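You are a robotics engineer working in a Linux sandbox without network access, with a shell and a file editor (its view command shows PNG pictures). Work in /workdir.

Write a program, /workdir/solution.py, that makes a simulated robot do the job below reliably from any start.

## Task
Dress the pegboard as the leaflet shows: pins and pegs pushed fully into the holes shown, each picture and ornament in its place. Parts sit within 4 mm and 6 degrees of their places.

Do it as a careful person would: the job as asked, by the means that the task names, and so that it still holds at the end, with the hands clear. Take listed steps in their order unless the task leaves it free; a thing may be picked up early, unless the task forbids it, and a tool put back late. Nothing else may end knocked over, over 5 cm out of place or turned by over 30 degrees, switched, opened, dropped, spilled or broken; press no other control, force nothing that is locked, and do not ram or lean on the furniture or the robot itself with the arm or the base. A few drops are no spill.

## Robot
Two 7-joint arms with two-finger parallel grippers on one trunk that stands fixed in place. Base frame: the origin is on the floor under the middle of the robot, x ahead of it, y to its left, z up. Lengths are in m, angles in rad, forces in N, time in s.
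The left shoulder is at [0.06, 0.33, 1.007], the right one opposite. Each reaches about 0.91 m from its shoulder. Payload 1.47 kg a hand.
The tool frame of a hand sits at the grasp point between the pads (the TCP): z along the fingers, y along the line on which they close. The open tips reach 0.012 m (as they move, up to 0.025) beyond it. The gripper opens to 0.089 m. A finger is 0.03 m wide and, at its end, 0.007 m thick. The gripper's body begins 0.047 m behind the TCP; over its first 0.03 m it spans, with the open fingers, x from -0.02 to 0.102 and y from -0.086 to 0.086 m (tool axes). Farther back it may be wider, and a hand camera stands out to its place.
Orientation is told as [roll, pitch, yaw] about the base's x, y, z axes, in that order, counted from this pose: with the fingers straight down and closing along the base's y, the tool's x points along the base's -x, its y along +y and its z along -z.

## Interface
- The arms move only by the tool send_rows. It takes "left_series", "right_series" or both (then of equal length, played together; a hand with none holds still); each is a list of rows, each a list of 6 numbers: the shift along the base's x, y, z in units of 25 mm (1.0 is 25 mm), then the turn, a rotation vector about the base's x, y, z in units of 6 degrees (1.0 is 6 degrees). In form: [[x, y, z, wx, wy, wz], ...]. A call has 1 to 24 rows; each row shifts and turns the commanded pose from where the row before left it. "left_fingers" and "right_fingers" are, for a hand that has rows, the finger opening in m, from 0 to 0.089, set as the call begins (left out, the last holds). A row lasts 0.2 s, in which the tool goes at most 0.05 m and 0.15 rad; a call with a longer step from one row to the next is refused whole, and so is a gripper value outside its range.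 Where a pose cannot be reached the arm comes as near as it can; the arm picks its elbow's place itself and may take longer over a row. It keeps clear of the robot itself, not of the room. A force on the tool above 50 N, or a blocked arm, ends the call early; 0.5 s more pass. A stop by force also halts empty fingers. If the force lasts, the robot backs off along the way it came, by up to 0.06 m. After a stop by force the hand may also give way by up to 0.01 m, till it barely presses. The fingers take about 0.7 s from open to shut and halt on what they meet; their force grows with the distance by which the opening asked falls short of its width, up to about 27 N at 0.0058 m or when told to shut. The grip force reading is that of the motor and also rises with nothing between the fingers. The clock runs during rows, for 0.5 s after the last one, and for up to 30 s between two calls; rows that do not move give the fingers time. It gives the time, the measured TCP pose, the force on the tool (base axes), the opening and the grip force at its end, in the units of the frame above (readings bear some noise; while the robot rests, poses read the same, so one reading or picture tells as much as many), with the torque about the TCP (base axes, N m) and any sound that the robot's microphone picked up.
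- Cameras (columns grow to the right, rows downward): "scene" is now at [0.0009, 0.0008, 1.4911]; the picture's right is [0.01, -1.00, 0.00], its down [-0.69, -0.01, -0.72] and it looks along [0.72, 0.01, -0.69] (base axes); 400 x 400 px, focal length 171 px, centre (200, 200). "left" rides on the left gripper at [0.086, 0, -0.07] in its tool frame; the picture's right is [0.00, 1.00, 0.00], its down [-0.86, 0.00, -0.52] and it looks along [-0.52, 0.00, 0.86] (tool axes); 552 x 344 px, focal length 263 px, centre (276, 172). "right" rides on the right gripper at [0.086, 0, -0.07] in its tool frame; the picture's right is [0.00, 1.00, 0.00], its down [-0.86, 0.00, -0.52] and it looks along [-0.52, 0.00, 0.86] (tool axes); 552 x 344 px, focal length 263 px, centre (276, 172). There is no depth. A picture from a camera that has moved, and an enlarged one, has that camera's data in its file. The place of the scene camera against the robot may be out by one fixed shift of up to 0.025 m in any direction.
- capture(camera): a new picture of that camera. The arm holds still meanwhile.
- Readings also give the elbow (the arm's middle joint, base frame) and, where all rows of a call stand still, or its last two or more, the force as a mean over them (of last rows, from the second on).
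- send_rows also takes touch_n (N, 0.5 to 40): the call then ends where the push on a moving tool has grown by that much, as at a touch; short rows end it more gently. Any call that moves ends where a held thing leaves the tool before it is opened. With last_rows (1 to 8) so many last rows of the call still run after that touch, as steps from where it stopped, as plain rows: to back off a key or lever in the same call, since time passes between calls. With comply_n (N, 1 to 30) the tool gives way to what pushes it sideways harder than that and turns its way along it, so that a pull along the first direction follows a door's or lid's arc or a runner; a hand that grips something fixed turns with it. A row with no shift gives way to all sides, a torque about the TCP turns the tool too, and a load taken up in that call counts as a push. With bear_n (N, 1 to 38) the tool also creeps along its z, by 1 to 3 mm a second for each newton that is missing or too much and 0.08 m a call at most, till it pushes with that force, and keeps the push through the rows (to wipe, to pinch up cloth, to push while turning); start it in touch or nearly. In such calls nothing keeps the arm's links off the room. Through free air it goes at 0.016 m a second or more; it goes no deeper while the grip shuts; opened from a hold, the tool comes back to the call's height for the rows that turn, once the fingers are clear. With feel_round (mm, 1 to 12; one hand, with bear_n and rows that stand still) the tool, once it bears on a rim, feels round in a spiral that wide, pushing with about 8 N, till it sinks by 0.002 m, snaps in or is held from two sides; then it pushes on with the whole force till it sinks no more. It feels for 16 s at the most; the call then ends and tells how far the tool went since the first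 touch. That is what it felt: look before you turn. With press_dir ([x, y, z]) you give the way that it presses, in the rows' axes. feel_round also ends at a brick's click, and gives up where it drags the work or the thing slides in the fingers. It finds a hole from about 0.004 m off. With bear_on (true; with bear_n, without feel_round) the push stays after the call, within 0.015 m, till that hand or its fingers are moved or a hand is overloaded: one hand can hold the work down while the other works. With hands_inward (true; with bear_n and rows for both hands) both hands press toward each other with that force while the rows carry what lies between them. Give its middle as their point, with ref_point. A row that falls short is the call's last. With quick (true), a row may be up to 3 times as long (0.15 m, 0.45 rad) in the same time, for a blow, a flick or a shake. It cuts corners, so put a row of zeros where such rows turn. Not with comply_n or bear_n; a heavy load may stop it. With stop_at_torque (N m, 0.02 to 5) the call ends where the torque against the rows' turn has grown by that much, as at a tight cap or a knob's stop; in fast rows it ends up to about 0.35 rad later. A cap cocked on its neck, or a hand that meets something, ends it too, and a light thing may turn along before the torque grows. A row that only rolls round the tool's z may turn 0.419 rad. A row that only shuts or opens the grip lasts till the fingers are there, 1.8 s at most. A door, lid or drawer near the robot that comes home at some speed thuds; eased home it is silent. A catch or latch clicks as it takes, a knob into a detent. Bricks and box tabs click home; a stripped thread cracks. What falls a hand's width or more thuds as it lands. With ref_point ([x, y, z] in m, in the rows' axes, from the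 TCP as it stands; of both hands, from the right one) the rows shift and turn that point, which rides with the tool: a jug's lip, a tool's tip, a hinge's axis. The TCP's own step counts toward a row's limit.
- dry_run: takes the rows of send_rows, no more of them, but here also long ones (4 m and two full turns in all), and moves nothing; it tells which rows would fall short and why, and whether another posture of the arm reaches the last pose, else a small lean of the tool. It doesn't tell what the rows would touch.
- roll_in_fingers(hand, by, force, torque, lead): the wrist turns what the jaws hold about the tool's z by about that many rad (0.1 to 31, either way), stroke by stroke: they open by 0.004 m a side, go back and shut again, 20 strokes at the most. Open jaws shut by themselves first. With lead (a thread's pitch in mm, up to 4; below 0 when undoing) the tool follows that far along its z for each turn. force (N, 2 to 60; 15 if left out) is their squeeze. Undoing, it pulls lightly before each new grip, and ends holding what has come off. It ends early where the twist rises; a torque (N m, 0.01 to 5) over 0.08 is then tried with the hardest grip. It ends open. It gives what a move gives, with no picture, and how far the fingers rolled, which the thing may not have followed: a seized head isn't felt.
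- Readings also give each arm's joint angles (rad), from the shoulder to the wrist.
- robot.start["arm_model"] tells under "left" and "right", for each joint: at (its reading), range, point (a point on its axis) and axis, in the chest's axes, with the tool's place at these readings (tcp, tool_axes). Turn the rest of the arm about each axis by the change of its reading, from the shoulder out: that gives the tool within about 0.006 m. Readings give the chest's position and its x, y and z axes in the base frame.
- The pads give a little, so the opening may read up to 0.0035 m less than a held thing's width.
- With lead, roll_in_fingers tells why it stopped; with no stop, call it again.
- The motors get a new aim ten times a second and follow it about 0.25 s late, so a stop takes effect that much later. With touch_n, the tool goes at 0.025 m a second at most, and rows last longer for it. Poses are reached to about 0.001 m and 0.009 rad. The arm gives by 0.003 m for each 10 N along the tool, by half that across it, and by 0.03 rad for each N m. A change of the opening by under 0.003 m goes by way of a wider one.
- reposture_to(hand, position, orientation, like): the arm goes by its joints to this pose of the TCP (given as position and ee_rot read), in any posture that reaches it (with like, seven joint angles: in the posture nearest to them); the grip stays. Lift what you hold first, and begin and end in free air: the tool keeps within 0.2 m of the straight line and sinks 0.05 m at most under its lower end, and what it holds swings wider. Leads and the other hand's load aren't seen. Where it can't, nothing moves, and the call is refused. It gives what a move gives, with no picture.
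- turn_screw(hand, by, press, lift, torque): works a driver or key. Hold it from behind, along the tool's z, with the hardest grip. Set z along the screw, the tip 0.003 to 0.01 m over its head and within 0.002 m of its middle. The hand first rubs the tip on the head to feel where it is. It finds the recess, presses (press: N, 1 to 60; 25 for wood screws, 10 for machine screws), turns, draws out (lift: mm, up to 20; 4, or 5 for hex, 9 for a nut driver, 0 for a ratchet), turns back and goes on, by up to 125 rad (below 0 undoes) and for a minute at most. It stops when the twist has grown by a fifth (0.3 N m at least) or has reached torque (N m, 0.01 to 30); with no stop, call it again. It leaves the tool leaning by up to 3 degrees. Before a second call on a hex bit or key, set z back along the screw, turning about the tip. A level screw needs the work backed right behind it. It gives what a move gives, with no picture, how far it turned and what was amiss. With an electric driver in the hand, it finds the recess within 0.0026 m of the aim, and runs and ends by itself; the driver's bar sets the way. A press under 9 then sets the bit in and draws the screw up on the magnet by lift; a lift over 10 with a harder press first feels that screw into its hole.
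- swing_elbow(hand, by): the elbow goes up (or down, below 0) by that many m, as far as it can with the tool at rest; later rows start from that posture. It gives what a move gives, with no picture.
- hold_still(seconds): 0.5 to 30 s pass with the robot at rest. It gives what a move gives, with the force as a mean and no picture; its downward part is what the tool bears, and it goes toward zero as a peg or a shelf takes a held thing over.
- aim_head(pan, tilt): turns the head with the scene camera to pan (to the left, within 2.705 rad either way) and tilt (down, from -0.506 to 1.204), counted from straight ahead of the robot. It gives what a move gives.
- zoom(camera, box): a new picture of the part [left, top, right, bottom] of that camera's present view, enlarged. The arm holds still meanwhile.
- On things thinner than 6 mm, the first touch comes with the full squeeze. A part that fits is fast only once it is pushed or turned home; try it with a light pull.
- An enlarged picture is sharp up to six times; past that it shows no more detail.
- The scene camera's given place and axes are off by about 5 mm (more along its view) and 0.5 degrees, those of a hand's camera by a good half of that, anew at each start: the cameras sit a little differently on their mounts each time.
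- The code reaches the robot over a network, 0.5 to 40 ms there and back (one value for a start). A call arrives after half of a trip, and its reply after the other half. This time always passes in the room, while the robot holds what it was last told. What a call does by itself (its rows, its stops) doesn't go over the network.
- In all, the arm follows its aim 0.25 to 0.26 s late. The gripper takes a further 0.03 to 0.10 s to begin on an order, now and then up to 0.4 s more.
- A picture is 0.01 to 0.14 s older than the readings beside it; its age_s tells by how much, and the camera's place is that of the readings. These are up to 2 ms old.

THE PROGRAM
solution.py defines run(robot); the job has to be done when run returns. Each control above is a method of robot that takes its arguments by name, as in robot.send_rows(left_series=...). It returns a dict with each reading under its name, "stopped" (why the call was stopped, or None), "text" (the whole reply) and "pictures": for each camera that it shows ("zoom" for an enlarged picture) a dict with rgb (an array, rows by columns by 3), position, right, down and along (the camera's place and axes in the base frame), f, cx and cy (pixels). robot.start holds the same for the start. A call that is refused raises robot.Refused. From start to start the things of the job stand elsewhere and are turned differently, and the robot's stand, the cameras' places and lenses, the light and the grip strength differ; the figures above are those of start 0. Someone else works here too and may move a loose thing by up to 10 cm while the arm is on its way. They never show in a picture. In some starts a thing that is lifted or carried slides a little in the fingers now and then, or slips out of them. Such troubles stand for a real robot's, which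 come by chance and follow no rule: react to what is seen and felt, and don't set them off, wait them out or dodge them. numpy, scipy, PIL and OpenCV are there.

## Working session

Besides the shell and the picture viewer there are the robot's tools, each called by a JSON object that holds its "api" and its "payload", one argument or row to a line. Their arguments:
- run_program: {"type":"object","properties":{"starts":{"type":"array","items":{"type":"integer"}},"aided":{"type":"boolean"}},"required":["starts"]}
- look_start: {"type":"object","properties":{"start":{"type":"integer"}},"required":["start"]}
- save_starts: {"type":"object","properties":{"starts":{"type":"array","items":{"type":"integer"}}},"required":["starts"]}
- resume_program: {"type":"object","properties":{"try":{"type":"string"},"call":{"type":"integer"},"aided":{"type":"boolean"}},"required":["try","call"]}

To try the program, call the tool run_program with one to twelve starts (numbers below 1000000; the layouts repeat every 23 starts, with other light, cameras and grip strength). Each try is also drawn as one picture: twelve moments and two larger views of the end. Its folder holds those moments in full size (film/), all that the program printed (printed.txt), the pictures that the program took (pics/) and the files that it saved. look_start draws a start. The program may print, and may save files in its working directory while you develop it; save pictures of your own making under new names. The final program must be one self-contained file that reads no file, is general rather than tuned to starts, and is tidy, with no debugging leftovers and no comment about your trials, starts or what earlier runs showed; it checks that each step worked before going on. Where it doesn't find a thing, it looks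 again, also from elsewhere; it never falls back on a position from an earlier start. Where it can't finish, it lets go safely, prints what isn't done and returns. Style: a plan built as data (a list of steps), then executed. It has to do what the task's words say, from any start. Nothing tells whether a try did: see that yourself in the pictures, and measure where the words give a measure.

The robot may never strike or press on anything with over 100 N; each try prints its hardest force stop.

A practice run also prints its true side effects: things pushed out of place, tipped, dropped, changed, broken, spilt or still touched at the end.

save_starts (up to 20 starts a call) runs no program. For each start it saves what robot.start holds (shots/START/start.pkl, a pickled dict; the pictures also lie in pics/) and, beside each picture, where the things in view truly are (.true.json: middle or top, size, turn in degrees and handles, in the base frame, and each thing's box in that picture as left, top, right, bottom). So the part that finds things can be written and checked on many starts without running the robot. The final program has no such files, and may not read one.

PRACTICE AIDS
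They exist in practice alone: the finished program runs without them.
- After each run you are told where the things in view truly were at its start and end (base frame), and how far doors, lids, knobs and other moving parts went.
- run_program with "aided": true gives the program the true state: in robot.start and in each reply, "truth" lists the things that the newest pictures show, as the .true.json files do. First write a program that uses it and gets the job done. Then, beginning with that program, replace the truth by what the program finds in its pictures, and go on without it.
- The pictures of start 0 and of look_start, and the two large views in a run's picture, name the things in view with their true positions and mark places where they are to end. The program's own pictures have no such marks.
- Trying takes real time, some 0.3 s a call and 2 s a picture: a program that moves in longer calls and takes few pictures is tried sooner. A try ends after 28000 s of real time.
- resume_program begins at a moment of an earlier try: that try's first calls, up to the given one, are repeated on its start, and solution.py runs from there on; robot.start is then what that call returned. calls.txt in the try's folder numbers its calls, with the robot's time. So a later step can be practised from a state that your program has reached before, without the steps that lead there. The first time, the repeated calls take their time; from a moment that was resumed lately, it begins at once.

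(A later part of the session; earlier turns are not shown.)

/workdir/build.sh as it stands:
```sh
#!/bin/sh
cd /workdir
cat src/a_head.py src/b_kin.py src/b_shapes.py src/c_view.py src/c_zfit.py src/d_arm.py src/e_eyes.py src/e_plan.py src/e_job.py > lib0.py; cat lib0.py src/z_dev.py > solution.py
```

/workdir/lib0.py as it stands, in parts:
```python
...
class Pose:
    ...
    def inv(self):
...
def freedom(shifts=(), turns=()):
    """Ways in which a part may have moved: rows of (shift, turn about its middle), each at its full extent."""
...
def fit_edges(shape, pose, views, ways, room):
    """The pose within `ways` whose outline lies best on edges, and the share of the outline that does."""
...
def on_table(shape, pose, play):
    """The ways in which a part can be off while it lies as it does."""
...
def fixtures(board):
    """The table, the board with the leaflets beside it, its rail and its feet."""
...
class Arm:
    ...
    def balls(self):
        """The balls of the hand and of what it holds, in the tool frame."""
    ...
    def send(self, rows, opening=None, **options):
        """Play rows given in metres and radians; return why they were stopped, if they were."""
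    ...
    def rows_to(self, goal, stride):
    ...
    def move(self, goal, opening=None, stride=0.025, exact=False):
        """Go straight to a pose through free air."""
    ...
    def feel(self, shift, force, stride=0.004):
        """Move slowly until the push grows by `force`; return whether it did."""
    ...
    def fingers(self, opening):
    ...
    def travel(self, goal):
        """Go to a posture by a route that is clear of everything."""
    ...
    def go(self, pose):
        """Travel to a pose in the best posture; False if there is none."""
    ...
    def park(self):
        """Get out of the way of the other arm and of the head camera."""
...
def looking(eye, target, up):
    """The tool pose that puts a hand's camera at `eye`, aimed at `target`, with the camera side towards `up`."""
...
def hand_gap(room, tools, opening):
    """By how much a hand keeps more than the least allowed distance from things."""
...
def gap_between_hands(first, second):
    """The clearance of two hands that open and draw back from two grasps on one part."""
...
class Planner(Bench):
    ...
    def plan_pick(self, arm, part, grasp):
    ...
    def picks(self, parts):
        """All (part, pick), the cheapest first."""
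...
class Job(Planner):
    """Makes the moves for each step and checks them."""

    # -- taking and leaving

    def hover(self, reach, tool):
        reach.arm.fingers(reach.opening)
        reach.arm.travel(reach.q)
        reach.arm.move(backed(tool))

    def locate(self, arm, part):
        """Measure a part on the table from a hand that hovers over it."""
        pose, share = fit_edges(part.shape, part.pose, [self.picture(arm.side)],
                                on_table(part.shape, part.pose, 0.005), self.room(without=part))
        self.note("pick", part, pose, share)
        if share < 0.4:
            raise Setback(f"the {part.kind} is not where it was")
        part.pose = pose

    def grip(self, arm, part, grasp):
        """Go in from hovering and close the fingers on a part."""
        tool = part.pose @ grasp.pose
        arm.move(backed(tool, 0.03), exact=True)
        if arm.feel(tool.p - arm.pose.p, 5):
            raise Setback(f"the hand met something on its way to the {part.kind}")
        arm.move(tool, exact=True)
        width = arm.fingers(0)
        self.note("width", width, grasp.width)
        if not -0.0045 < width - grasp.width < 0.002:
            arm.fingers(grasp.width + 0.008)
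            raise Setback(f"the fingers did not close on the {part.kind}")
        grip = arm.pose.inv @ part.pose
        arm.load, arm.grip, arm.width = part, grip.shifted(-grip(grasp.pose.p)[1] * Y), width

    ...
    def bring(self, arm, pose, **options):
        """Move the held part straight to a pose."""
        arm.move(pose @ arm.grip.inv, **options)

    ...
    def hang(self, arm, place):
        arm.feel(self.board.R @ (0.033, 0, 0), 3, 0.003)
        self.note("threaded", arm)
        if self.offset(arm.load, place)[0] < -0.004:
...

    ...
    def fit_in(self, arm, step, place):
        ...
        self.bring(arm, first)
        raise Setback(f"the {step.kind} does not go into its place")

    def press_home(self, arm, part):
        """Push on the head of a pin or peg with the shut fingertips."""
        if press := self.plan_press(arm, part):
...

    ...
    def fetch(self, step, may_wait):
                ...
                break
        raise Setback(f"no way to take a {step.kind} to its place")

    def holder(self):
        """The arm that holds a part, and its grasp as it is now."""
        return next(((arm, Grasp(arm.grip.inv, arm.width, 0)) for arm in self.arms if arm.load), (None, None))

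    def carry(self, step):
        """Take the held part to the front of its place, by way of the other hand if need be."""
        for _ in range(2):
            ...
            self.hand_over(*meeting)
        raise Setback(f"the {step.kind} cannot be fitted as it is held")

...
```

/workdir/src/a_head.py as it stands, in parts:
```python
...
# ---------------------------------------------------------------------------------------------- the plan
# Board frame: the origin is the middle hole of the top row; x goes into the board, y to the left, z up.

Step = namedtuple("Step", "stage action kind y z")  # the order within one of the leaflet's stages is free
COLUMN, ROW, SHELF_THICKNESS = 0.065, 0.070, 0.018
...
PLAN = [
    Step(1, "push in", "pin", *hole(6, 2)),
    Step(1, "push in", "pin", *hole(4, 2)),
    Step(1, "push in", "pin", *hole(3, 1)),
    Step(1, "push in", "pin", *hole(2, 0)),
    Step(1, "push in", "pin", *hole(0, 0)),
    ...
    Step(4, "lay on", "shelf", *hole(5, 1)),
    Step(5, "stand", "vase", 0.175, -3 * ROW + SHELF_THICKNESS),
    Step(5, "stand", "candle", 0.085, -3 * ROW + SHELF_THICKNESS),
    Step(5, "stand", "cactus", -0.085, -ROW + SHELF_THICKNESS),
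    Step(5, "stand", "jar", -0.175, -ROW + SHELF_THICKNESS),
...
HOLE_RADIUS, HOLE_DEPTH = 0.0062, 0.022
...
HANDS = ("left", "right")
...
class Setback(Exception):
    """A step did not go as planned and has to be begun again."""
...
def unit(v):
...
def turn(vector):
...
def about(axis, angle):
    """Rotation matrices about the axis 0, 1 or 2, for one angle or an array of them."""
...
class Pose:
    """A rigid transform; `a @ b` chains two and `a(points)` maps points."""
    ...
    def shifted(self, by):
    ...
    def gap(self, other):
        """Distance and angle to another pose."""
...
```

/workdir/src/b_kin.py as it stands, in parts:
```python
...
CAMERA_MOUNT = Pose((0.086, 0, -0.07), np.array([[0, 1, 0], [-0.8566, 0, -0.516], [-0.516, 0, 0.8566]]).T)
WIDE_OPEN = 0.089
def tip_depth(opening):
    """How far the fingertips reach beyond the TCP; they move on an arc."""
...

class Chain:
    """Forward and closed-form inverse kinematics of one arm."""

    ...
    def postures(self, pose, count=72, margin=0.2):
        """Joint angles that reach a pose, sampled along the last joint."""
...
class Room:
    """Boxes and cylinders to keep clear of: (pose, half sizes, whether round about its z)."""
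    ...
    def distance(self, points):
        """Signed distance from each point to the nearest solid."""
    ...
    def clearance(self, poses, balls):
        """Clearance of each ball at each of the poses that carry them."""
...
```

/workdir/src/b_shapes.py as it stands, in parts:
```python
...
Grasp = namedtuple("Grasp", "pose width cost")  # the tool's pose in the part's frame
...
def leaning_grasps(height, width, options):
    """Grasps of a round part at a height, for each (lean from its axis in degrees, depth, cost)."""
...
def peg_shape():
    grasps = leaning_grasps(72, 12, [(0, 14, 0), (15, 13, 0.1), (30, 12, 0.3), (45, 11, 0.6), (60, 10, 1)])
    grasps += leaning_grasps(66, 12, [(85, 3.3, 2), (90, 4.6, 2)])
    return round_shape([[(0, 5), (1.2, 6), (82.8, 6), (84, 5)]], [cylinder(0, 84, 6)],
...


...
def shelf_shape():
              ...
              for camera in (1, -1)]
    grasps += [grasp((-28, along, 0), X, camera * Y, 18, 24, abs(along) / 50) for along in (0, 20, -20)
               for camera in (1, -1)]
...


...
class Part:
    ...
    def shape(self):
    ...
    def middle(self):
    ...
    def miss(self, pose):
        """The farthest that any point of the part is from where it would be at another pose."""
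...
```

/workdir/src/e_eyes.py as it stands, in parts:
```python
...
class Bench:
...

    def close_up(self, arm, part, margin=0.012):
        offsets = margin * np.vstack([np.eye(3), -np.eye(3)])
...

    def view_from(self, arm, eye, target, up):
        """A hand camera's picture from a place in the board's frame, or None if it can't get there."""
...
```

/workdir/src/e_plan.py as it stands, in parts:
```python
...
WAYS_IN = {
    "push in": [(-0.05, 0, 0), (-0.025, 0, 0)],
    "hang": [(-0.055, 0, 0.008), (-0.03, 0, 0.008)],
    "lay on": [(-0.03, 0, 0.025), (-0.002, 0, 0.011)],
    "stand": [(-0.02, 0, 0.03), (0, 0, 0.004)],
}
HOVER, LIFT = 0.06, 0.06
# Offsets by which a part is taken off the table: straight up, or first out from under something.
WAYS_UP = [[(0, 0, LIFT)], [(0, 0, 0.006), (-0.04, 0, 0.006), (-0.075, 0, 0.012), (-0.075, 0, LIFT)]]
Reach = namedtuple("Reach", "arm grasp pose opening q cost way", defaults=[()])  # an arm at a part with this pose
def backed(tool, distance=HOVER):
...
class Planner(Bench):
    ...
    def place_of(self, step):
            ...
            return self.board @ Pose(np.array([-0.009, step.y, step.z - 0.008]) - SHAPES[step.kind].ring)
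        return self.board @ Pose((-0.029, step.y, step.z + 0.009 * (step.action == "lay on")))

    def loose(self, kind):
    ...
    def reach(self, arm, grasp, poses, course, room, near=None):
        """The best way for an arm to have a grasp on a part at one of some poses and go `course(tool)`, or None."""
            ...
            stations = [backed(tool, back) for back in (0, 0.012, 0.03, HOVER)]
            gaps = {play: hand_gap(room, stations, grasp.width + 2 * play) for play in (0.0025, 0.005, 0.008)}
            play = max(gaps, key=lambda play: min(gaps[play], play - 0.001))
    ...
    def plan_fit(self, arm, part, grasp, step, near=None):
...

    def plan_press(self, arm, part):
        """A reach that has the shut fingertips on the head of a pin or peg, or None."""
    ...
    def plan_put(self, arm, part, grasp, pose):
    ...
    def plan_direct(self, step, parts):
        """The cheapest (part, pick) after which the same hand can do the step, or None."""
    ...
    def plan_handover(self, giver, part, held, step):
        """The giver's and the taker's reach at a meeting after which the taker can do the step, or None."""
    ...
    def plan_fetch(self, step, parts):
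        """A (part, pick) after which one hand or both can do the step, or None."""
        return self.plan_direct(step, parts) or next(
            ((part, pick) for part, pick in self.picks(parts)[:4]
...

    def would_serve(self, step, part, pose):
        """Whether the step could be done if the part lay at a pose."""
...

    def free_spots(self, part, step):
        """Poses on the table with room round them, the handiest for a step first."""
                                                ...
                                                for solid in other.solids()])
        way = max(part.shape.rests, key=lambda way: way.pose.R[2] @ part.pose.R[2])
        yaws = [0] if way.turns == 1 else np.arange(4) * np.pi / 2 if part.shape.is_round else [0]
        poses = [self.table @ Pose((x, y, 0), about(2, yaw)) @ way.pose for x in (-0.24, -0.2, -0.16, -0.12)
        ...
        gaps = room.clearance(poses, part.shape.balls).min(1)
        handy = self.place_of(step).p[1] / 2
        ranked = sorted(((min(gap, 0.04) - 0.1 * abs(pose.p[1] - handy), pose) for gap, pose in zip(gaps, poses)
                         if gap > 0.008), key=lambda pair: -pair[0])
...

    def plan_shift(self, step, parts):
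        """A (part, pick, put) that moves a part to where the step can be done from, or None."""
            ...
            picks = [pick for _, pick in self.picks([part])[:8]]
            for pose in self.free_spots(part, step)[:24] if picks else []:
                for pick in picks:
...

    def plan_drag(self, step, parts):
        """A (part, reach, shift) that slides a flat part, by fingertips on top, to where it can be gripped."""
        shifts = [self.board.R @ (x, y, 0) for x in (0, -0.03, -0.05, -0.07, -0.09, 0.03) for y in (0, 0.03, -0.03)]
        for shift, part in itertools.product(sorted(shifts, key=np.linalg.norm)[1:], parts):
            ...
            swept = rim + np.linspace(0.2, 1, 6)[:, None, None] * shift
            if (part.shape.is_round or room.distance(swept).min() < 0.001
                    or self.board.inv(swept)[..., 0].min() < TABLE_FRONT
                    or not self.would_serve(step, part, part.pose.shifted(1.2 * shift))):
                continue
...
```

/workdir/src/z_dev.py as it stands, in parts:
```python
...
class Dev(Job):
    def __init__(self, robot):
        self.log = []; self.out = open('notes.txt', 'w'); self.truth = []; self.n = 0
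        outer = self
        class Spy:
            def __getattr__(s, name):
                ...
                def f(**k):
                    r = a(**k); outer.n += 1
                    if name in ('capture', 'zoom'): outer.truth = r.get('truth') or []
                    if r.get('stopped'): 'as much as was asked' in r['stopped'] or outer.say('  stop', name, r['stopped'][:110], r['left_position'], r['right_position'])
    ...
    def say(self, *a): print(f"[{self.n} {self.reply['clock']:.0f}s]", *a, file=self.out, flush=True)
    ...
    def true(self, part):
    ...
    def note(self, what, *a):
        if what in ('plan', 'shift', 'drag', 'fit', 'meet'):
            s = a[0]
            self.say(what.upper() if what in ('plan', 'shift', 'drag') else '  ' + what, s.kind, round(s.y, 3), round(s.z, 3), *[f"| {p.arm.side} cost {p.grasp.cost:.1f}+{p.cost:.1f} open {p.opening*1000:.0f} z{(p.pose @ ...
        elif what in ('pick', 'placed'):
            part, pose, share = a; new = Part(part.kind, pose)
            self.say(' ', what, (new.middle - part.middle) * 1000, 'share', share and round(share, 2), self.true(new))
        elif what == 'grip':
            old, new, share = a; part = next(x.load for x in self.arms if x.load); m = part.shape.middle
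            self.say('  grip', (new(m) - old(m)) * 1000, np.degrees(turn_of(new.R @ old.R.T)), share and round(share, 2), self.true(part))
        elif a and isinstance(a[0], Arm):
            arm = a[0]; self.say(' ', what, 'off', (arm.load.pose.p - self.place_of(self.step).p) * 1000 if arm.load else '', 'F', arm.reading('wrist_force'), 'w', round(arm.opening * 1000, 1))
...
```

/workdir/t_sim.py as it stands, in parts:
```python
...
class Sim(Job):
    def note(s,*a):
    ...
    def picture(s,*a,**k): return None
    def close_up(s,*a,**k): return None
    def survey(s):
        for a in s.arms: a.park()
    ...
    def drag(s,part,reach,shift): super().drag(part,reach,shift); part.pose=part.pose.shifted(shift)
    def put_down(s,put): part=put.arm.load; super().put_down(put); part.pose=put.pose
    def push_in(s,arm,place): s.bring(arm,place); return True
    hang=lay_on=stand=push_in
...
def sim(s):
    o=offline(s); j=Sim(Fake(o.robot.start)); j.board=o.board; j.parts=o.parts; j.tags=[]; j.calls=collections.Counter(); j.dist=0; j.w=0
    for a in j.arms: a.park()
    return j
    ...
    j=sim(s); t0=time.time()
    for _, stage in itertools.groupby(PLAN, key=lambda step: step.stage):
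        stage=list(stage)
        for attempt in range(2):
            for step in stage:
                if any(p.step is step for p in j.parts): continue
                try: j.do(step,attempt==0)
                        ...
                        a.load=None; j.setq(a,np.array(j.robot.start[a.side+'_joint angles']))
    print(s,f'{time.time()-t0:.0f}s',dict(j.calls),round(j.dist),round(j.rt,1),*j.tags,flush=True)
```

View /workdir/v/c.png

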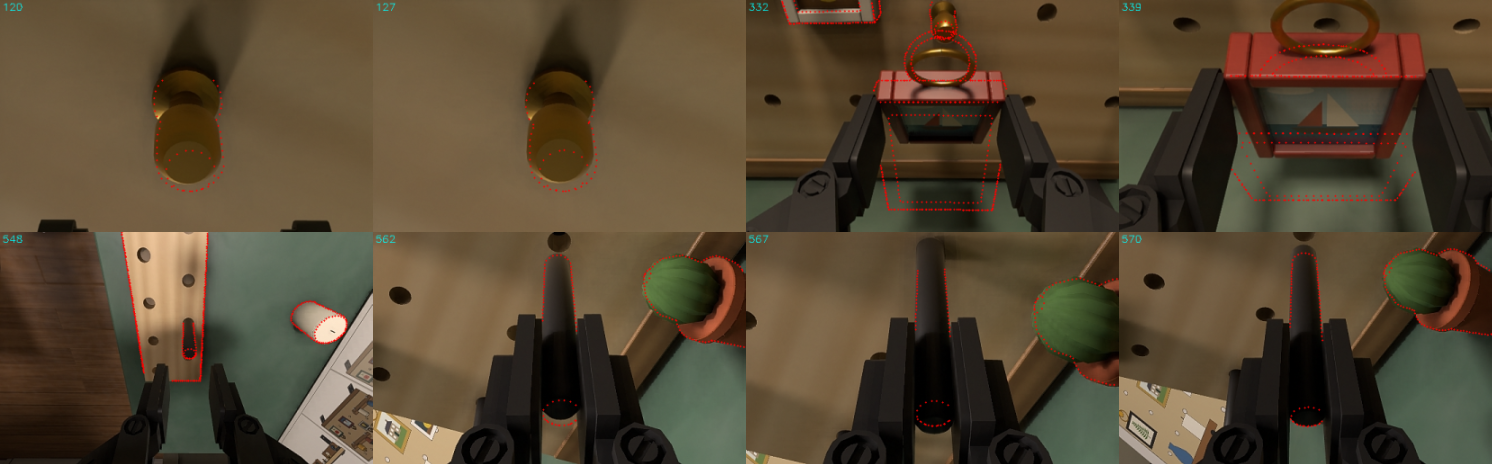

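```bash
cd /workdir; cat > src/e_job.py <<'E'
# ---------------------------------------------------------------------------------------------- doing the steps

# For each action: the kind that bears the part, how far the part may be found shifted and turned from its
# place, and the offsets up to which it is left as it is (all along the board's axes).
Check = namedtuple("Check", "support shifts turns limits")
CHECKS = {
    "push in": Check(None, (0.014, 0.002, 0.002), (0, 0.06, 0.06), (0.0015, 0.003, 0.003)),
    "hang": Check("pin", (0.012, 0.006, 0.006), (0.12, 0.08, 0), (0.0025, 0.0022, 0.0022)),
    "lay on": Check("peg", (0.01, 0.008, 0.005), (0.05, 0.05, 0.08), (0.0018, 0.002, 0.002)),
    "stand": Check("shelf", (0.012, 0.012, 0.003), (0, 0, 0), (0.0018, 0.0018, 0.003)),
}
AIMS = np.array([(0, 0, 0)] * 3 + [(0, 0, 1), (0, 1, 0), (0, 0, -1), (0, -1, 0)]) * 0.001
NOTABLE_SLIDE, SEEN = 0.005, 0.4


class Job(Planner):
    """Makes the moves for each step and checks them."""

    # -- taking and leaving

    def hover(self, reach, tool):
        reach.arm.fingers(reach.opening)
        reach.arm.travel(reach.q)
        reach.arm.move(backed(tool))

    def locate(self, arm, part):
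        """Measure a part on the table from a hand that hovers over it."""
        pose, share = fit_edges(part.shape, part.pose, [self.picture(arm.side)],
                                on_table(part.shape, part.pose, 0.005), self.room(without=part))
        self.note("pick", part, pose, share)
        if share < SEEN:
            raise Setback(f"the {part.kind} is not where it was")
        part.pose = pose

    def grip(self, arm, part, grasp):
        """Go in from hovering and close the fingers on a part."""
        tool = part.pose @ grasp.pose
        arm.move(backed(tool, 0.03), exact=True)
        if arm.feel(tool.p - arm.pose.p, 5):
            raise Setback(f"the hand met something on its way to the {part.kind}")
        arm.move(tool, exact=True)
        width = arm.fingers(0)
        self.note("width", width, grasp.width)
        if not -0.0045 < width - grasp.width < 0.002:
            arm.fingers(grasp.width + 0.008)
            raise Setback(f"the fingers did not close on the {part.kind}")
        grip = arm.pose.inv @ part.pose
        arm.load, arm.grip, arm.width = part, grip.shifted(-grip(grasp.pose.p)[1] * Y), width

    def pick(self, part, reach):
        arm = reach.arm
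        arm.other.park()
        part.pose = reach.pose
        self.hover(reach, part.pose @ reach.grasp.pose)
        self.locate(arm, part)
        self.grip(arm, part, reach.grasp)
        for pose in map(arm.pose.shifted, reach.way):
            arm.move(pose, stride=0.012)

    def measure_grip(self, arm):
        """Look with both hands at how the part sits in the fingers; return how far it has slid."""
        part, axes, room = arm.load, arm.pose.R.T, self.screens(arm.load)
        pad, ways = arm.pose((0, 0, tip_depth(arm.width) - 0.008)), freedom(0.01 * axes[[0, 2]], [0.16 * axes[1]])
        pose, share = fit_edges(part.shape, part.pose, self.close_ups(part, 0.015), ways, room)
        self.note("grip", arm.pose.inv @ part.pose, arm.pose.inv @ pose, share)
        if share < 0.55 or part.miss(pose) > NOTABLE_SLIDE:
            views = self.close_ups(part, 0.04)
            guesses = [Pose(pad + slide * axes[2], turn(pivot * axes[1])) @ part.pose.shifted(-pad)
                       for pivot in np.arange(-1.5, 1.6, 0.25) for slide in (0, 0.012)]
            pose, share = max((fit_edges(part.shape, guess, views, ways, room) for guess in [pose, *guesses]),
                              key=lambda fit: fit[1] - min(20 * part.miss(fit[0]), 0.08))
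            self.note("grip", arm.pose.inv @ part.pose, arm.pose.inv @ pose, share)
        if share < SEEN:
            return 0
        slid, part.pose, arm.grip = part.miss(pose), pose, arm.pose.inv @ pose
        return slid

    def bring(self, arm, pose, **options):
        """Move the held part straight to a pose."""
        arm.move(pose @ arm.grip.inv, **options)

    def let_go(self, arm, opening):
        arm.load = None
        arm.fingers(opening)
        arm.move(backed(arm.pose), stride=0.012)

    def put_down(self, step, put=None):
        """Set the held part down on the table, as planned or on any free spot."""
        for _ in range(4):
            arm, grasp = self.holder()
            part = arm.load
            put = put or self.plan_put_aside(arm, part, grasp, step)
            if put is None:
                break
            arm.other.park()
            arm.travel(put.q)
            self.watch(arm.other, put.pose(part.shape.middle) + LIFT / 2 * Z)
            if self.measure_grip(arm) < NOTABLE_SLIDE:
                self.bring(arm, put.pose.shifted(0.012 * Z), stride=0.012)
                arm.feel(-0.016 * Z, 2.5, 0.002)
                self.let_go(arm, put.opening)
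                part.pose = put.pose
                return
            put = None
        raise Setback(f"the {part.kind} cannot be set down")

    def hand_over(self, give, take):
        giver, taker, part = give.arm, take.arm, give.arm.load
        taker.park()
        giver.travel(give.q)
        giver.move(give.pose @ give.grasp.pose)
        self.hover(take, part.pose @ take.grasp.pose)
        if self.measure_grip(giver) > NOTABLE_SLIDE:
            return
        self.grip(taker, part, take.grasp)
        self.let_go(giver, give.opening)
        giver.park()

    def drag(self, part, reach, shift):
        arm = reach.arm
        arm.other.park()
        self.hover(reach._replace(opening=reach.grasp.width), part.pose @ reach.grasp.pose)
        self.locate(arm, part)
        arm.move((part.pose @ reach.grasp.pose).shifted(0.008 * Z), stride=0.012)
        arm.feel(-0.016 * Z, 3, 0.002)
        arm.send(arm.rows_to(arm.pose.shifted(shift), 0.006), bear_n=8, press_dir=[0, 0, -1])
        self.note("dragged", arm)
        arm.move(backed(arm.pose))
        self.survey()

    def holder(self):
        """The arm that holds a part, and its grasp as it is now."""
        return next(((arm, Grasp(arm.grip.inv, arm.width, 0)) for arm in self.arms if arm.load), (None, None))

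    def fetch(self, step, may_wait):
        """Get a part for a step into a hand; one that can't be used from where it lies waits or is moved first."""
        for _ in range(4):
            parts = self.loose(step.kind)
            if not parts:
                raise Setback(f"no {step.kind} is in sight")
            if plan := self.plan_fetch(step, parts):
                self.note("plan", step, plan[1])
                self.pick(*plan)
                return True
            if may_wait:
                return False
            if plan := self.plan_shift(step, parts):
                self.note("shift", step, plan[1])
                self.pick(*plan[:2])
                self.put_down(step, plan[2])
            elif plan := self.plan_drag(step, parts):
                self.note("drag", step, plan[1])
                self.drag(*plan)
            else:
                break
        raise Setback(f"no way to take a {step.kind} to its place")

    # -- the four actions; each begins a little short of the part's place and tells whether it felt right

    def offset(self, part, step):
        """How far a part is from a step's place, along the board's axes."""
        return (part.middle - self.place_of(step)(part.shape.middle)) @ self.board.R

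    def push_in(self, arm, step):
        entered = not arm.feel(self.board.R @ (0.011, 0, 0), 5, 0.002) or self.offset(arm.load, step)[0] > -0.018
        self.note("entered", arm)
        if entered:
            arm.feel(self.board.R @ (0.004 - self.offset(arm.load, step)[0], 0, 0), 12)
            self.note("pushed", arm)
            self.measure_grip(arm)
        return self.offset(arm.load, step)[0] > -0.012

    def hang(self, arm, step):
        arm.feel(self.board.R @ (0.034, 0, 0), 3, 0.003)
        self.note("threaded", arm)
        if self.offset(arm.load, step)[0] < -0.003:
            return False
        arm.feel(-0.009 * Z - self.board.R @ (0.0005, 0, 0), 2, 0.0015)
        self.note("lowered", arm)
        return True

    def lay_on(self, arm, step):
        arm.feel(-0.015 * Z, 2.5, 0.0015)
        self.note("lowered", arm)
        if self.offset(arm.load, step)[2] > 0.003:
            return False
        arm.feel(self.board.R @ (0.007, 0, 0), 5, 0.001)
        self.note("pushed", arm)
        return True

    def stand(self, arm, step):
        touched = arm.feel(-0.009 * Z, 2, 0.001)
        self.note("lowered", arm)
        return touched

    # -- one step

    def carry(self, step):
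        """Take the held part to the front of its place, by way of the other hand if need be."""
        for _ in range(4):
            arm, grasp = self.holder()
            part = arm.load
            if part.kind == "peg" and grasp.pose.p[2] < part.shape.middle[2]:
                arm.grip = arm.grip @ part.shape.twins[16]
                arm, grasp = self.holder()
            if fit := self.plan_fit(arm, part, grasp, step):
                if np.linalg.norm(arm.q - fit.q) > 1:
                    arm.other.park()
                arm.travel(fit.q)
                return fit
            if not (meeting := self.plan_handover(arm, part, grasp, step)):
                break
            self.note("meet", step, *meeting)
            self.hand_over(*meeting)
        raise Setback(f"the {step.kind} cannot be fitted as it is held")

    def fit_in(self, step):
        """Do a step's action with the held part, measuring anew and repeating until it feels right."""
        for aim in AIMS:
            fit = self.carry(step)
            self.note("fit", step, fit)
            arm, part = fit.arm, fit.arm.load
            first, second = [fit.pose.shifted(self.board.R @ (offset + aim)) for offset in WAYS_IN[step.action]]
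            self.bring(arm, first)
            self.watch(arm.other, fit.pose(part.shape.middle) - 0.02 * X)
            if self.measure_grip(arm) < NOTABLE_SLIDE:
                self.bring(arm, second, exact=True, stride=0.012)
                tool = arm.pose
                if getattr(self, step.action.replace(" ", "_"))(arm, step):
                    part.step = step
                    self.let_go(arm, fit.opening)
                    part.pose = self.place_of(step)
                    return part
                arm.move(tool, stride=0.008)
                arm.move(tool.shifted(first.p - second.p), stride=0.012)
        raise Setback(f"the {step.kind} does not go into its place")

    def press_home(self, part):
        """Push on the head of a pin or peg with the shut fingertips."""
        presses = [press for arm in self.arms if (press := self.plan_press(arm, part))]
        if not presses:
            raise Setback(f"no way to press the {part.kind} home")
        press = min(presses, key=lambda press: press.cost)
        arm, tool = press.arm, press.pose @ press.grasp.pose
        arm.other.park()
        self.hover(press._replace(opening=0), tool)
        arm.move(backed(tool, 0.005))
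        arm.feel(self.board.R @ (HOLE_DEPTH, 0, 0), 15)
        self.note("pressed", arm)
        arm.move(backed(arm.pose), WIDE_OPEN / 2, stride=0.012)
        self.watch(arm.other, part.middle)
        part.pose = self.place_of(part.step)

    def take_back(self, part):
        """Grip a part that is not quite in its place and draw it back the way it came."""
        step = part.step
        fits = (self.plan_fit(arm, part, grasp, step) for grasp in sorted(part.shape.grasps, key=lambda g: g.cost)
                for arm in self.arms)
        if not (fit := next(filter(None, fits), None)):
            raise Setback(f"no way to set the {part.kind} right")
        self.note("back", step, fit)
        arm, part.pose = fit.arm, part.pose @ self.place_of(step).inv @ fit.pose
        arm.other.park()
        self.hover(fit, part.pose @ fit.grasp.pose)
        self.grip(arm, part, fit.grasp)
        part.step, (first, second) = None, np.array(WAYS_IN[step.action]) @ self.board.R.T
        for pose in map(arm.pose.shifted, (second * Z, second, first)):
            arm.move(pose, stride=0.006)

    def inspect(self, part):
        """Measure a placed part with both hands' cameras; one that is not there is forgotten."""
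        check, axes = CHECKS[part.step.action], self.board.R.T
        ways = freedom(np.diag(check.shifts) @ axes, np.diag(check.turns) @ axes)
        pose, share = fit_edges(part.shape, part.pose, self.close_ups(part, 0.015), ways[ways.any(1)], self.screens(part))
        self.note("placed", part, pose, share)
        if share < SEEN:
            self.parts.remove(part)
            raise Setback(f"the {part.kind} is not in its place")
        part.pose = pose

    def part_at(self, step):
        return next((part for part in self.parts if part.step is step), None)

    def is_done(self, step, slack=1):
        part = self.part_at(step)
        return bool(part and (abs(self.offset(part, step)) < slack * np.array(CHECKS[step.action].limits)).all()
                    and part.pose.gap(self.place_of(step))[1] < 0.09)

    def do(self, step, may_wait):
        part = self.part_at(step)
        if part and step.action == "push in":
            self.press_home(part)
        else:
            if part:
                self.take_back(part)
            elif not self.fetch(step, may_wait):
                return
            part = self.fit_in(step)
        self.inspect(part)

    def regroup(self, step):
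        """Draw back from whatever the hands are near, set down what they hold, and look at the table again."""
        for arm in self.arms:
            if self.room(arm).clearance([arm.pose], arm.balls()).min() < 0.015:
                arm.move(backed(arm.pose, 0.04), stride=0.012)
        if self.holder()[0]:
            self.put_down(step)
        self.survey()

    def work(self, steps):
        """Do the steps of one stage, coming back to those that had to wait or went wrong."""
        for attempt in range(6):
            for step in steps:
                if self.is_done(step, 1 if attempt < 3 else 1.3) or not all(map(self.part_at, supports(step))):
                    continue
                if step.action == "lay on" and any(step in supports(part.step) for part in self.parts if part.step):
                    continue
                try:
                    self.do(step, may_wait=attempt == 0)
                except Setback as setback:
                    self.note("SETBACK", setback)
                    self.regroup(step)

    def review(self):
        """Measure all placed parts again, with a hand looking from each side."""
        for side in (1, -1):
            for arm in self.arms:
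                arm.park()
            for arm in self.arms:
                self.watch(arm, self.board((-0.12, 0.11 * side, -0.14)))
            for part in [part for part in self.parts if part.step and (part.step.y >= 0) == (side > 0)]:
                try:
                    self.inspect(part)
                except Setback as setback:
                    self.note("SETBACK", setback)


def supports(step):
    """The steps whose parts bear the part of a step."""
    return [other for other in PLAN if other.kind == CHECKS[step.action].support
            and abs(other.y - step.y) < 0.07 and abs(other.z - step.z) < 0.02]


E
python - <<'E'
p='src/e_plan.py'; s=open(p).read()
s=s.replace('''        return self.board @ Pose((-0.029, step.y, step.z + 0.009 * (step.action == "lay on")))
''','''        height = SHELF_THICKNESS / 2 if step.action == "lay on" else SHELF_THICKNESS
        return self.board @ Pose((0.012, step.y, step.z), about(1, -SAG)) @ Pose((-0.04, 0, height))
''')
s=s.replace("HOVER, LIFT = 0.06, 0.06\n","HOVER, LIFT = 0.06, 0.06\nSAG = 0.05  # the angle by which the pegs' play in their holes lets a shelf tip forward\n")
s=s.replace('''    def plan_shift(self''','''    def plan_put_aside(self, arm, part, grasp, step):
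        """A reach that sets the held part down anywhere, if it can be as such parts usually stand; or None."""
        puts = (self.plan_put(arm, part, grasp, pose) for way in part.shape.rests
                for pose in self.free_spots(part, step, way)[:40])
        return next(filter(None, puts), None)

    def plan_shift(self''')
s=s.replace('''    def free_spots(self, part, step):''','''    def free_spots(self, part, step, way):''')
s=s.replace('''        way = max(part.shape.rests, key=lambda way: way.pose.R[2] @ part.pose.R[2])
        yaws =''','''        yaws =''')
s=s.replace('''            for pose in self.free_spots(part, step)[:24] if picks else []:''','''            way = max(part.shape.rests, key=lambda way: way.pose.R[2] @ part.pose.R[2])
            for pose in self.free_spots(part, step, way)[:24] if picks else []:''')
s=s.replace("for play in (0.0025, 0.005, 0.008)}","for play in (0.0025, 0.005, 0.009)}")
open(p,'w').write(s)
p='src/a_head.py'; s=open(p).read()
s=s.replace("-3 * ROW + SHELF_THICKNESS","-3 * ROW").replace("-ROW + SHELF_THICKNESS","-ROW")
s=s.replace('''Step = namedtuple("Step", "stage action kind y z")  # the order within one of the leaflet's stages is free''','''# A step's y and z are those of its hole, or its middle and its row of pegs. The order within a stage is free.

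Step = namedtuple("Step", "stage action kind y z")''').replace("y to the left, z up.\n\n#","y to the left, z up.\n#")
open(p,'w').write(s)
p='src/b_shapes.py'; s=open(p).read()
s=s.replace('''    grasps = leaning_grasps(72, 12, [(0, 14, 0), (15, 13, 0.1), (30, 12, 0.3), (45, 11, 0.6), (60, 10, 1)])
''','''    grasps = leaning_grasps(62, 12, [(0, 14, 0)])
    grasps += leaning_grasps(72, 12, [(0, 14, 0.3), (15, 13, 0.4), (30, 12, 0.5), (45, 11, 0.7), (60, 10, 1)])
''')
open(p,'w').write(s)
p='src/b_kin.py'; s=open(p).read()
s=s.replace('''class Chain:''','''def finger_solids(tool, opening):
    """Boxes for the fingers of a hand, as they hide things from the other one."""
    return [(tool @ Pose((0, side * (opening / 2 + thick), tip_depth(opening) - back)), np.array([0.015, thick, long]), False)
            for side in (1, -1) for back, long, thick in ((0.01, 0.01, 0.004), (0.035, 0.015, 0.009), (0.09, 0.04, 0.022))]


class Chain:''')
open(p,'w').write(s)
p='src/e_eyes.py'; s=open(p).read()
a=s.index('    def close_up(self'); b=s.index('    def view_from')
s=s[:a]+'''    def close_ups(self, part, margin):
        """Enlarged pictures of a part from both hands."""
        offsets = margin * np.vstack([np.eye(3), -np.eye(3)])
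        points = (part.pose(part.shape.vertices[::5])[:, None] + offsets).reshape(-1, 3)
        return [self.picture(side, points) for side in HANDS]

    def screens(self, part):
        """What may hide a part from a camera."""
        solids = [solid for other in self.parts if other is not part for solid in other.solids()]
        return Room(fixtures(self.board) + solids + [solid for arm in self.arms
                                                     for solid in finger_solids(arm.pose, arm.opening)])

    def watch(self, arm, point):
        """Bring a free hand to look at a point from its own side."""
        other = Room(arm.other.solids())
        for back, aside, rise, up in itertools.product((0.15, 0.24), (0.27, 0.37), (0.13, 0.22), (Z, -X, X)):
            tool = looking(point + (-back, aside * arm.outward, rise), point - 0.03 * up, up)
            if other.clearance([tool], arm.balls()).min() > 0.06 and (arm.pose.gap(tool)[0] < 0.003 or arm.go(tool)):
                return

'''+s[b:]
open(p,'w').write(s)

p='src/z_dev.py'; s=open(p).read()
a=s.index('        for _, stage in itertools'); b=s.index('        for a in j.arms: a.park()')
s=s[:a]+'''        for _, stage in itertools.groupby(PLAN, key=lambda step: step.stage):
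            j.work(list(stage))
        j.say('REVIEW'); j.review()
        print('not done:', [s.kind for s in PLAN if not j.is_done(s, 1.3)])
'''+s[b:]
s=s.replace("('plan', 'shift', 'drag', 'fit', 'meet')","('plan', 'shift', 'drag', 'fit', 'meet', 'back')").replace("what in ('plan', 'shift', 'drag') else","what in ('plan', 'shift', 'drag', 'back') else")
s=s.replace("self.say(' ', what, (new.middle - part.middle) * 1000,","self.say(' ', what, part.kind, (new.middle - (self.place_of(part.step)(part.shape.middle) if part.step else part.middle)) * 1000,")
s=s.replace("self.true(part))\n        elif a and","self.true(Part(part.kind, next(x.pose for x in self.arms if x.load) @ new)))\n        elif what == 'SETBACK': self.say(what, *a); print(what, *a)\n        elif a and")
s=s.replace("if name in ('capture', 'zoom'): outer.truth = r.get('truth') or []","if name in ('capture', 'zoom'): outer.truth = (r.get('truth') or []) + (outer.truth if outer.last == outer.n - 1 else []); outer.last = outer.n").replace("self.n = 0","self.n = 0; self.last = 0")
open(p,'w').write(s)
s=open('t_sim.py').read()
s=s.replace("    def close_up(s,*a,**k): return None\n","    def close_ups(s,*a,**k): return None\n    def watch(s,arm,p):\n        super().watch(arm,p); c=arm.pose@CAMERA_MOUNT\n        if unit(p-c.p)@c.R[:,2]<0.98: s.tags.append('NOWATCH')\n")
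s=s.replace("    def put_down(s,put): part=put.arm.load; super().put_down(put); part.pose=put.pose\n","")
s=s.replace("def push_in(s,arm,place): s.bring(arm,place); return True","def push_in(s,arm,step): arm.move(arm.pose.shifted(-s.board.R@s.offset(arm.load,step))); return True")
s=s.replace("    print(s,f'{time","    j.review()\n    print(s,f'{time")
open('t_sim.py','w').write(s)
E
./build.sh; pkill -f t_sim.py
export OMP_NUM_THREADS=1; (timeout 560 python t_sim.py 0 1 2 4 5 > v/q1.txt 2>&1 &) ; timeout 560 python t_sim.py 7 8 9 10 11 > v/q2.txt 2>&1; sleep 40; cat v/q1.txt v/q2.txt
```

```text
0 23s {'reposture_to': 154, 'send_rows': 258} 190 0.2 MEET:shelf MEET:shelf
1 34s {'reposture_to': 158, 'send_rows': 275} 206 0.4 SHIFT:poppy MEET:shelf DRAG:shelf MEET:shelf
2 49s {'reposture_to': 163, 'send_rows': 271} 202 0.7 SHIFT:pin [pin: no way to take a pin to its place] SHIFT:poppy MEET:shelf MEET:shelf
4 40s {'reposture_to': 181, 'send_rows': 283} 217 0.4 SHIFT:poppy MEET:shelf MEET:shelf SHIFT:jar
5 32s {'reposture_to': 169, 'send_rows': 269} 213 0.2 SHIFT:pin MEET:shelf MEET:shelf
7 41s {'reposture_to': 170, 'send_rows': 280} 210 0.2 SHIFT:poppy MEET:shelf MEET:shelf SHIFT:jar
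8 148s {'reposture_to': 160, 'send_rows': 262} 192 0.5 SHIFT:poppy MEET:shelf [shelf: no way to take a shelf to its place] SHIFT:jar
9 32s {'reposture_to': 163, 'send_rows': 275} 232 0.2 MEET:shelf DRAG:shelf MEET:shelf SHIFT:candle
10 24s {'reposture_to': 155, 'send_rows': 261} 193 0.3 MEET:shelf MEET:shelf
11 27s {'reposture_to': 167, 'send_rows': 267} 203 1.0 MEET:pin MEET:shelf MEET:shelf
```

```bash
cd /workdir; cat > t_p2.py <<'E'
from t_sim import *
for s in (3,8):
    j=sim(s)
    for step in PLAN[:14]:
        p=j.loose(step.kind)[0]; p.step=step; p.pose=j.place_of(step)
    p=min(j.loose('shelf'),key=lambda p:p.pose.p[0]); p.step=PLAN[14]; p.pose=j.place_of(p.step)
    step=PLAN[15]; part=j.loose('shelf')[0]; print(s,j.board.p,j.board.inv(part.middle))
    for arm in j.arms:
        print('  ',arm.side,'pick',''.join('x' if j.plan_pick(arm,part,g) else '.' for g in part.shape.grasps),'fit',''.join('x' if j.plan_fit(arm,part,g,step) else '.' for g in part.shape.grasps))
    room=j.room(without=part)
    print('   gap',np.array([hand_gap(room,[j.place_of(step)@g.pose, backed(j.place_of(step)@g.pose)],g.width+0.005) for g in part.shape.grasps]).round(3)[8:])
    for _,p in j.picks([part]): print(p.arm.side,p.grasp.pose.p,bool(j.plan_handover(p.arm,part,p.grasp,step)),[round(max(gap_between_hands(p.grasp,g._replace(pose=t@g.pose)) for t in part.shape.twins),3) for g in part.shape.grasps[8:]])
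E
OMP_NUM_THREADS=1 python t_p2.py
```

```text
3 [0.8051 0.13   1.045 ] [-0.131 -0.057 -0.296]
   left pick ..xx..xx...... fit ........xxxxxx
   right pick ..xx..xx...... fit ........xxxxxx
   gap [0.031 0.031 0.025 0.025 0.025 0.025]
left [0.     0.052  0.0157] True [np.float64(0.019), np.float64(0.019), np.float64(0.039), np.float64(0.03), np.float64(0.03), np.float64(0.039)]
left [ 0.     -0.052   0.0157] True [np.float64(0.019), np.float64(0.019), np.float64(0.039), np.float64(0.03), np.float64(0.03), np.float64(0.039)]
left [0.     0.052  0.0157] True [np.float64(0.019), np.float64(0.019), np.float64(0.039), np.float64(0.03), np.float64(0.03), np.float64(0.039)]
left [ 0.     -0.052   0.0157] True [np.float64(0.019), np.float64(0.019), np.float64(0.039), np.float64(0.03), np.float64(0.03), np.float64(0.039)]
right [0.     0.052  0.0157] True [np.float64(0.019), np.float64(0.019), np.float64(0.039), np.float64(0.03), np.float64(0.03), np.float64(0.039)]
right [ 0.     -0.052   0.0157] True [np.float64(0.019), np.float64(0.019), np.float64(0.039), np.float64(0.03), np.float64(0.03), np.float64(0.039)]
right [0.     0.052  0.0157] True [np.float64(0.019), np.float64(0.019), np.float64(0.039), np.float64(0.03), np.float64(0.03), np.float64(0.039)]
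right [ 0.     -0.052   0.0157] True [np.float64(0.019), np.float64(0.019), np.float64(0.039), np.float64(0.03), np.float64(0.03), np.float64(0.039)]
8 [ 0.8046 -0.07    1.0452] [-0.1155 -0.0507 -0.296 ]
   left pick .............. fit ........xxxx..
   right pick ..xx..xx...... fit ........xxxxxx
   gap [0.031 0.031 0.025 0.025 0.025 0.025]
right [0.     0.052  0.0157] True [np.float64(0.019), np.float64(0.019), np.float64(0.039), np.float64(0.03), np.float64(0.03), np.float64(0.039)]
right [ 0.     -0.052   0.0157] True [np.float64(0.019), np.float64(0.019), np.float64(0.039), np.float64(0.03), np.float64(0.03), np.float64(0.039)]
right [ 0.     -0.052   0.0157] True [np.float64(0.019), np.float64(0.019), np.float64(0.039), np.float64(0.03), np.float64(0.03), np.float64(0.039)]
right [0.     0.052  0.0157] True [np.float64(0.019), np.float64(0.019), np.float64(0.039), np.float64(0.03), np.float64(0.03), np.float64(0.039)]
```

```bash
cd /workdir; cat > t_p2.py <<'E'
from t_sim import *
for s in (8,):
    j=sim(s)
    for step in PLAN[:14]:
        p=j.loose(step.kind)[0]; p.step=step; p.pose=j.place_of(step)
    j.do(PLAN[14],False)
    step=PLAN[15]; part=j.loose('shelf')[0]; print(s,j.board.p,j.board.inv(part.middle))
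    for arm in j.arms:
        print('  ',arm.side,'pick',''.join('x' if j.plan_pick(arm,part,g) else '.' for g in part.shape.grasps),'fit',''.join('x' if j.plan_fit(arm,part,g,step) else '.' for g in part.shape.grasps))
    for _,p in j.picks([part]): print(p.arm.side,p.grasp.pose.p,bool(j.plan_handover(p.arm,part,p.grasp,step)))
    for t in (0,1):
        for st in (PLAN[14],PLAN[15]):
          arm=j.arms[t]; g=part.shape.grasps[8]; tool=j.place_of(st)@g.pose; room=j.room(without=part)
          print(arm.side,len(arm.chain.postures(tool)),len(arm.postures(tool,room)[1]))
E
OMP_NUM_THREADS=1 python t_p2.py; OMP_NUM_THREADS=1 python - <<'E'
import os; os.chdir('/workdir')
import sys; sys.path.insert(0,'.')
from t_sim import *
j=sim(8)
for st in (PLAN[:5],PLAN[5:10],PLAN[10:14]):
    for a in range(2):
        for step in st:
            if not j.part_at(step): j.do(step,a==0)
for step in PLAN[14:16]:
    for part in j.loose('shelf'):
        print(step.y,j.board.inv(part.middle))
        for arm in j.arms:
            print('  ',arm.side,'pick',''.join('x' if j.plan_pick(arm,part,g) else '.' for g in part.shape.grasps),'fit',''.join('x' if j.plan_fit(arm,part,g,step) else '.' for g in part.shape.grasps))
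        print([(p.arm.side,bool(j.plan_handover(p.arm,part,p.grasp,step))) for _,p in j.picks([part])])
    j.do(step,True)
E
```

```text
0.13 [-0.1155 -0.0507 -0.296 ]
   left pick .............. fit ..............
   right pick ..xx..xx...... fit ..............
[('right', False), ('right', False), ('right', False), ('right', False)]
0.13 [-0.227  -0.0701 -0.296 ]
   left pick ..xx..xx...... fit ..............
   right pick ..xx..xx...... fit ..............
[('right', False), ('right', False), ('right', False), ('right', False), ('left', False), ('left', False), ('left', False), ('left', False)]
-0.13 [-0.1155 -0.0507 -0.296 ]
   left pick .............. fit ........xxxx..
   right pick ..xx..xx...... fit ........xxxxxx
[('right', True), ('right', True), ('right', True), ('right', True)]
-0.13 [-0.227  -0.0701 -0.296 ]
   left pick ..xx..xx...... fit ........xxxx..
   right pick ..xx..xx...... fit ........xxxxxx
[('right', True), ('right', True), ('right', True), ('right', True), ('left', True), ('left', True), ('left', True), ('left', True)]Traceback (most recent call last):
  File "/workdir/t_p2.py", line 6, in <module>
    j.do(PLAN[14],False)
    ~~~~^^^^^^^^^^^^^^^^
  File "/workdir/lib0.py", line 1790, in do
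    elif not self.fetch(step, may_wait):
             ~~~~~~~~~~^^^^^^^^^^^^^^^^
  File "/workdir/lib0.py", line 1650, in fetch
    raise Setback(f"no way to take a {step.kind} to its place")
lib0.Setback: no way to take a shelf to its place
```

```bash
cd /workdir; python - <<'E'
p='src/e_plan.py'; s=open(p).read()
a=s.index('    def would_serve'); b=s.index('    def free_spots')
s=s[:a]+'''    def would_serve(self, step, moves):
        """Whether the step could be done if some parts lay at other poses."""
        real = {part: part.pose for part in moves}
        for part, pose in moves.items():
            part.pose = pose
        plan = self.plan_fetch(step, self.loose(step.kind))
        for part, pose in real.items():
            part.pose = pose
        return plan is not None

'''+s[b:]
a=s.index('    def plan_shift'); b=s.index('    def plan_drag')
s=s[:a]+'''    def plan_move(self, step, part, other_moves):
        """A (part, pick, put) after which, together with other moves, the step can be done; or None."""
        picks = [pick for _, pick in self.picks([part])[:8]]
        way = max(part.shape.rests, key=lambda way: way.pose.R[2] @ part.pose.R[2])
        for pose in self.free_spots(part, step, way)[:24] if picks else []:
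            puts = ((pick, self.plan_put(pick.arm, part, pick.grasp, pose)) for pick in picks)
            pick, put = next((pair for pair in puts if pair[1]), (None, None))
            if put and self.would_serve(step, {**other_moves, part: pose}):
                return part, pick, put
        return None

    def plan_shift(self, step, parts):
        """A move of one of a step's parts to where it can be used from, or None."""
        moves = (self.plan_move(step, part, {}) for part in parts)
        return next(filter(None, moves), None) if self.can_fit(step, parts[0]) else None

    def plan_clearing(self, step, parts):
        """A move of another loose part that is in a step's way, or None."""
        spots = [part.middle for part in parts] if self.can_fit(step, parts[0]) else [self.place_of(step).p]
        others = [other for other in self.parts if not other.step and other.shape.grasps and other not in parts]
        gone = {}
        for other in sorted(others, key=lambda other: Room(other.solids()).distance(np.array(spots)).min())[:5]:
            gone[other] = other.pose.shifted(-Z)
            if self.would_serve(step, gone):
                return self.plan_move(step, other, gone)
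        return None

'''+s[b:]
s=s.replace("self.would_serve(step, part, part.pose.shifted(1.2 * shift))","self.would_serve(step, {part: part.pose.shifted(1.2 * shift)})")
s=s.replace('''    def plan_press(self''','''    def can_fit(self, step, part):
        """The first reach, by the ease of its grasp, that fits a part in a step's place; or None."""
        fits = (self.plan_fit(arm, part, grasp, step) for grasp in sorted(part.shape.grasps, key=lambda g: g.cost)
                for arm in self.arms)
        return next(filter(None, fits), None)

    def plan_press(self''')
s=s.replace('''        return self.plan_direct(step, parts) or next(''','''        if not self.can_fit(step, parts[0]):
            return None
        return self.plan_direct(step, parts) or next(''')
s=s.replace('''        handy = self.place_of(step).p[1] / 2
''','''        handy = self.place_of(next(own for own in [step, *PLAN] if own.kind == part.kind)).p[1] / 2
''')
s=s.replace('''            if (part.shape.is_round or room.distance''','''            if (part.shape.is_round or room.distance''')
s=s.replace('''        shifts = [self.board.R @ (x, y, 0) for x in''','''        parts = [part for part in parts if not part.shape.is_round and self.can_fit(step, part)]
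        shifts = [self.board.R @ (x, y, 0) for x in''').replace("if (part.shape.is_round or room.distance(swept).min() < 0.001\n                    or self.board","if (room.distance(swept).min() < 0.001 or self.board")
open(p,'w').write(s)
p='src/e_job.py'; s=open(p).read()
a=s.index('        fits = (self.plan_fit(arm, part, grasp, step) for grasp'); b=s.index('            raise Setback(f"no way to set the')
s=s[:a]+'        if not (fit := self.can_fit(step, part)):\n'+s[b:]
s=s.replace("if plan := self.plan_shift(step, parts):","if plan := self.plan_shift(step, parts) or self.plan_clearing(step, parts):")
s=s.replace('self.note("shift", step, plan[1])','self.note("shift", step._replace(kind=plan[0].kind), plan[1])')
open(p,'w').write(s)
p='src/b_shapes.py'; s=open(p).read()
s=s.replace("abs(along) / 50) for along in (0, 20, -20)","abs(along) / 50) for along in (0, 20, -20, 38, -38)")
open(p,'w').write(s)
E
./build.sh; pkill -f t_sim.py
export OMP_NUM_THREADS=1; (timeout 400 python t_sim.py 3 2 > v/q1.txt 2>&1 &) ; timeout 400 python t_sim.py 8 1 9 > v/q2.txt 2>&1; sleep 10; cat v/q1.txt v/q2.txt
```

```text
8 25s {'reposture_to': 176, 'send_rows': 283} 206 0.3 SHIFT:poppy MEET:shelf MEET:shelf SHIFT:jar
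1 21s {'reposture_to': 158, 'send_rows': 275} 206 0.2 SHIFT:poppy MEET:shelf DRAG:shelf MEET:shelf
9 21s {'reposture_to': 163, 'send_rows': 275} 232 0.1 MEET:shelf DRAG:shelf MEET:shelf SHIFT:candle
```

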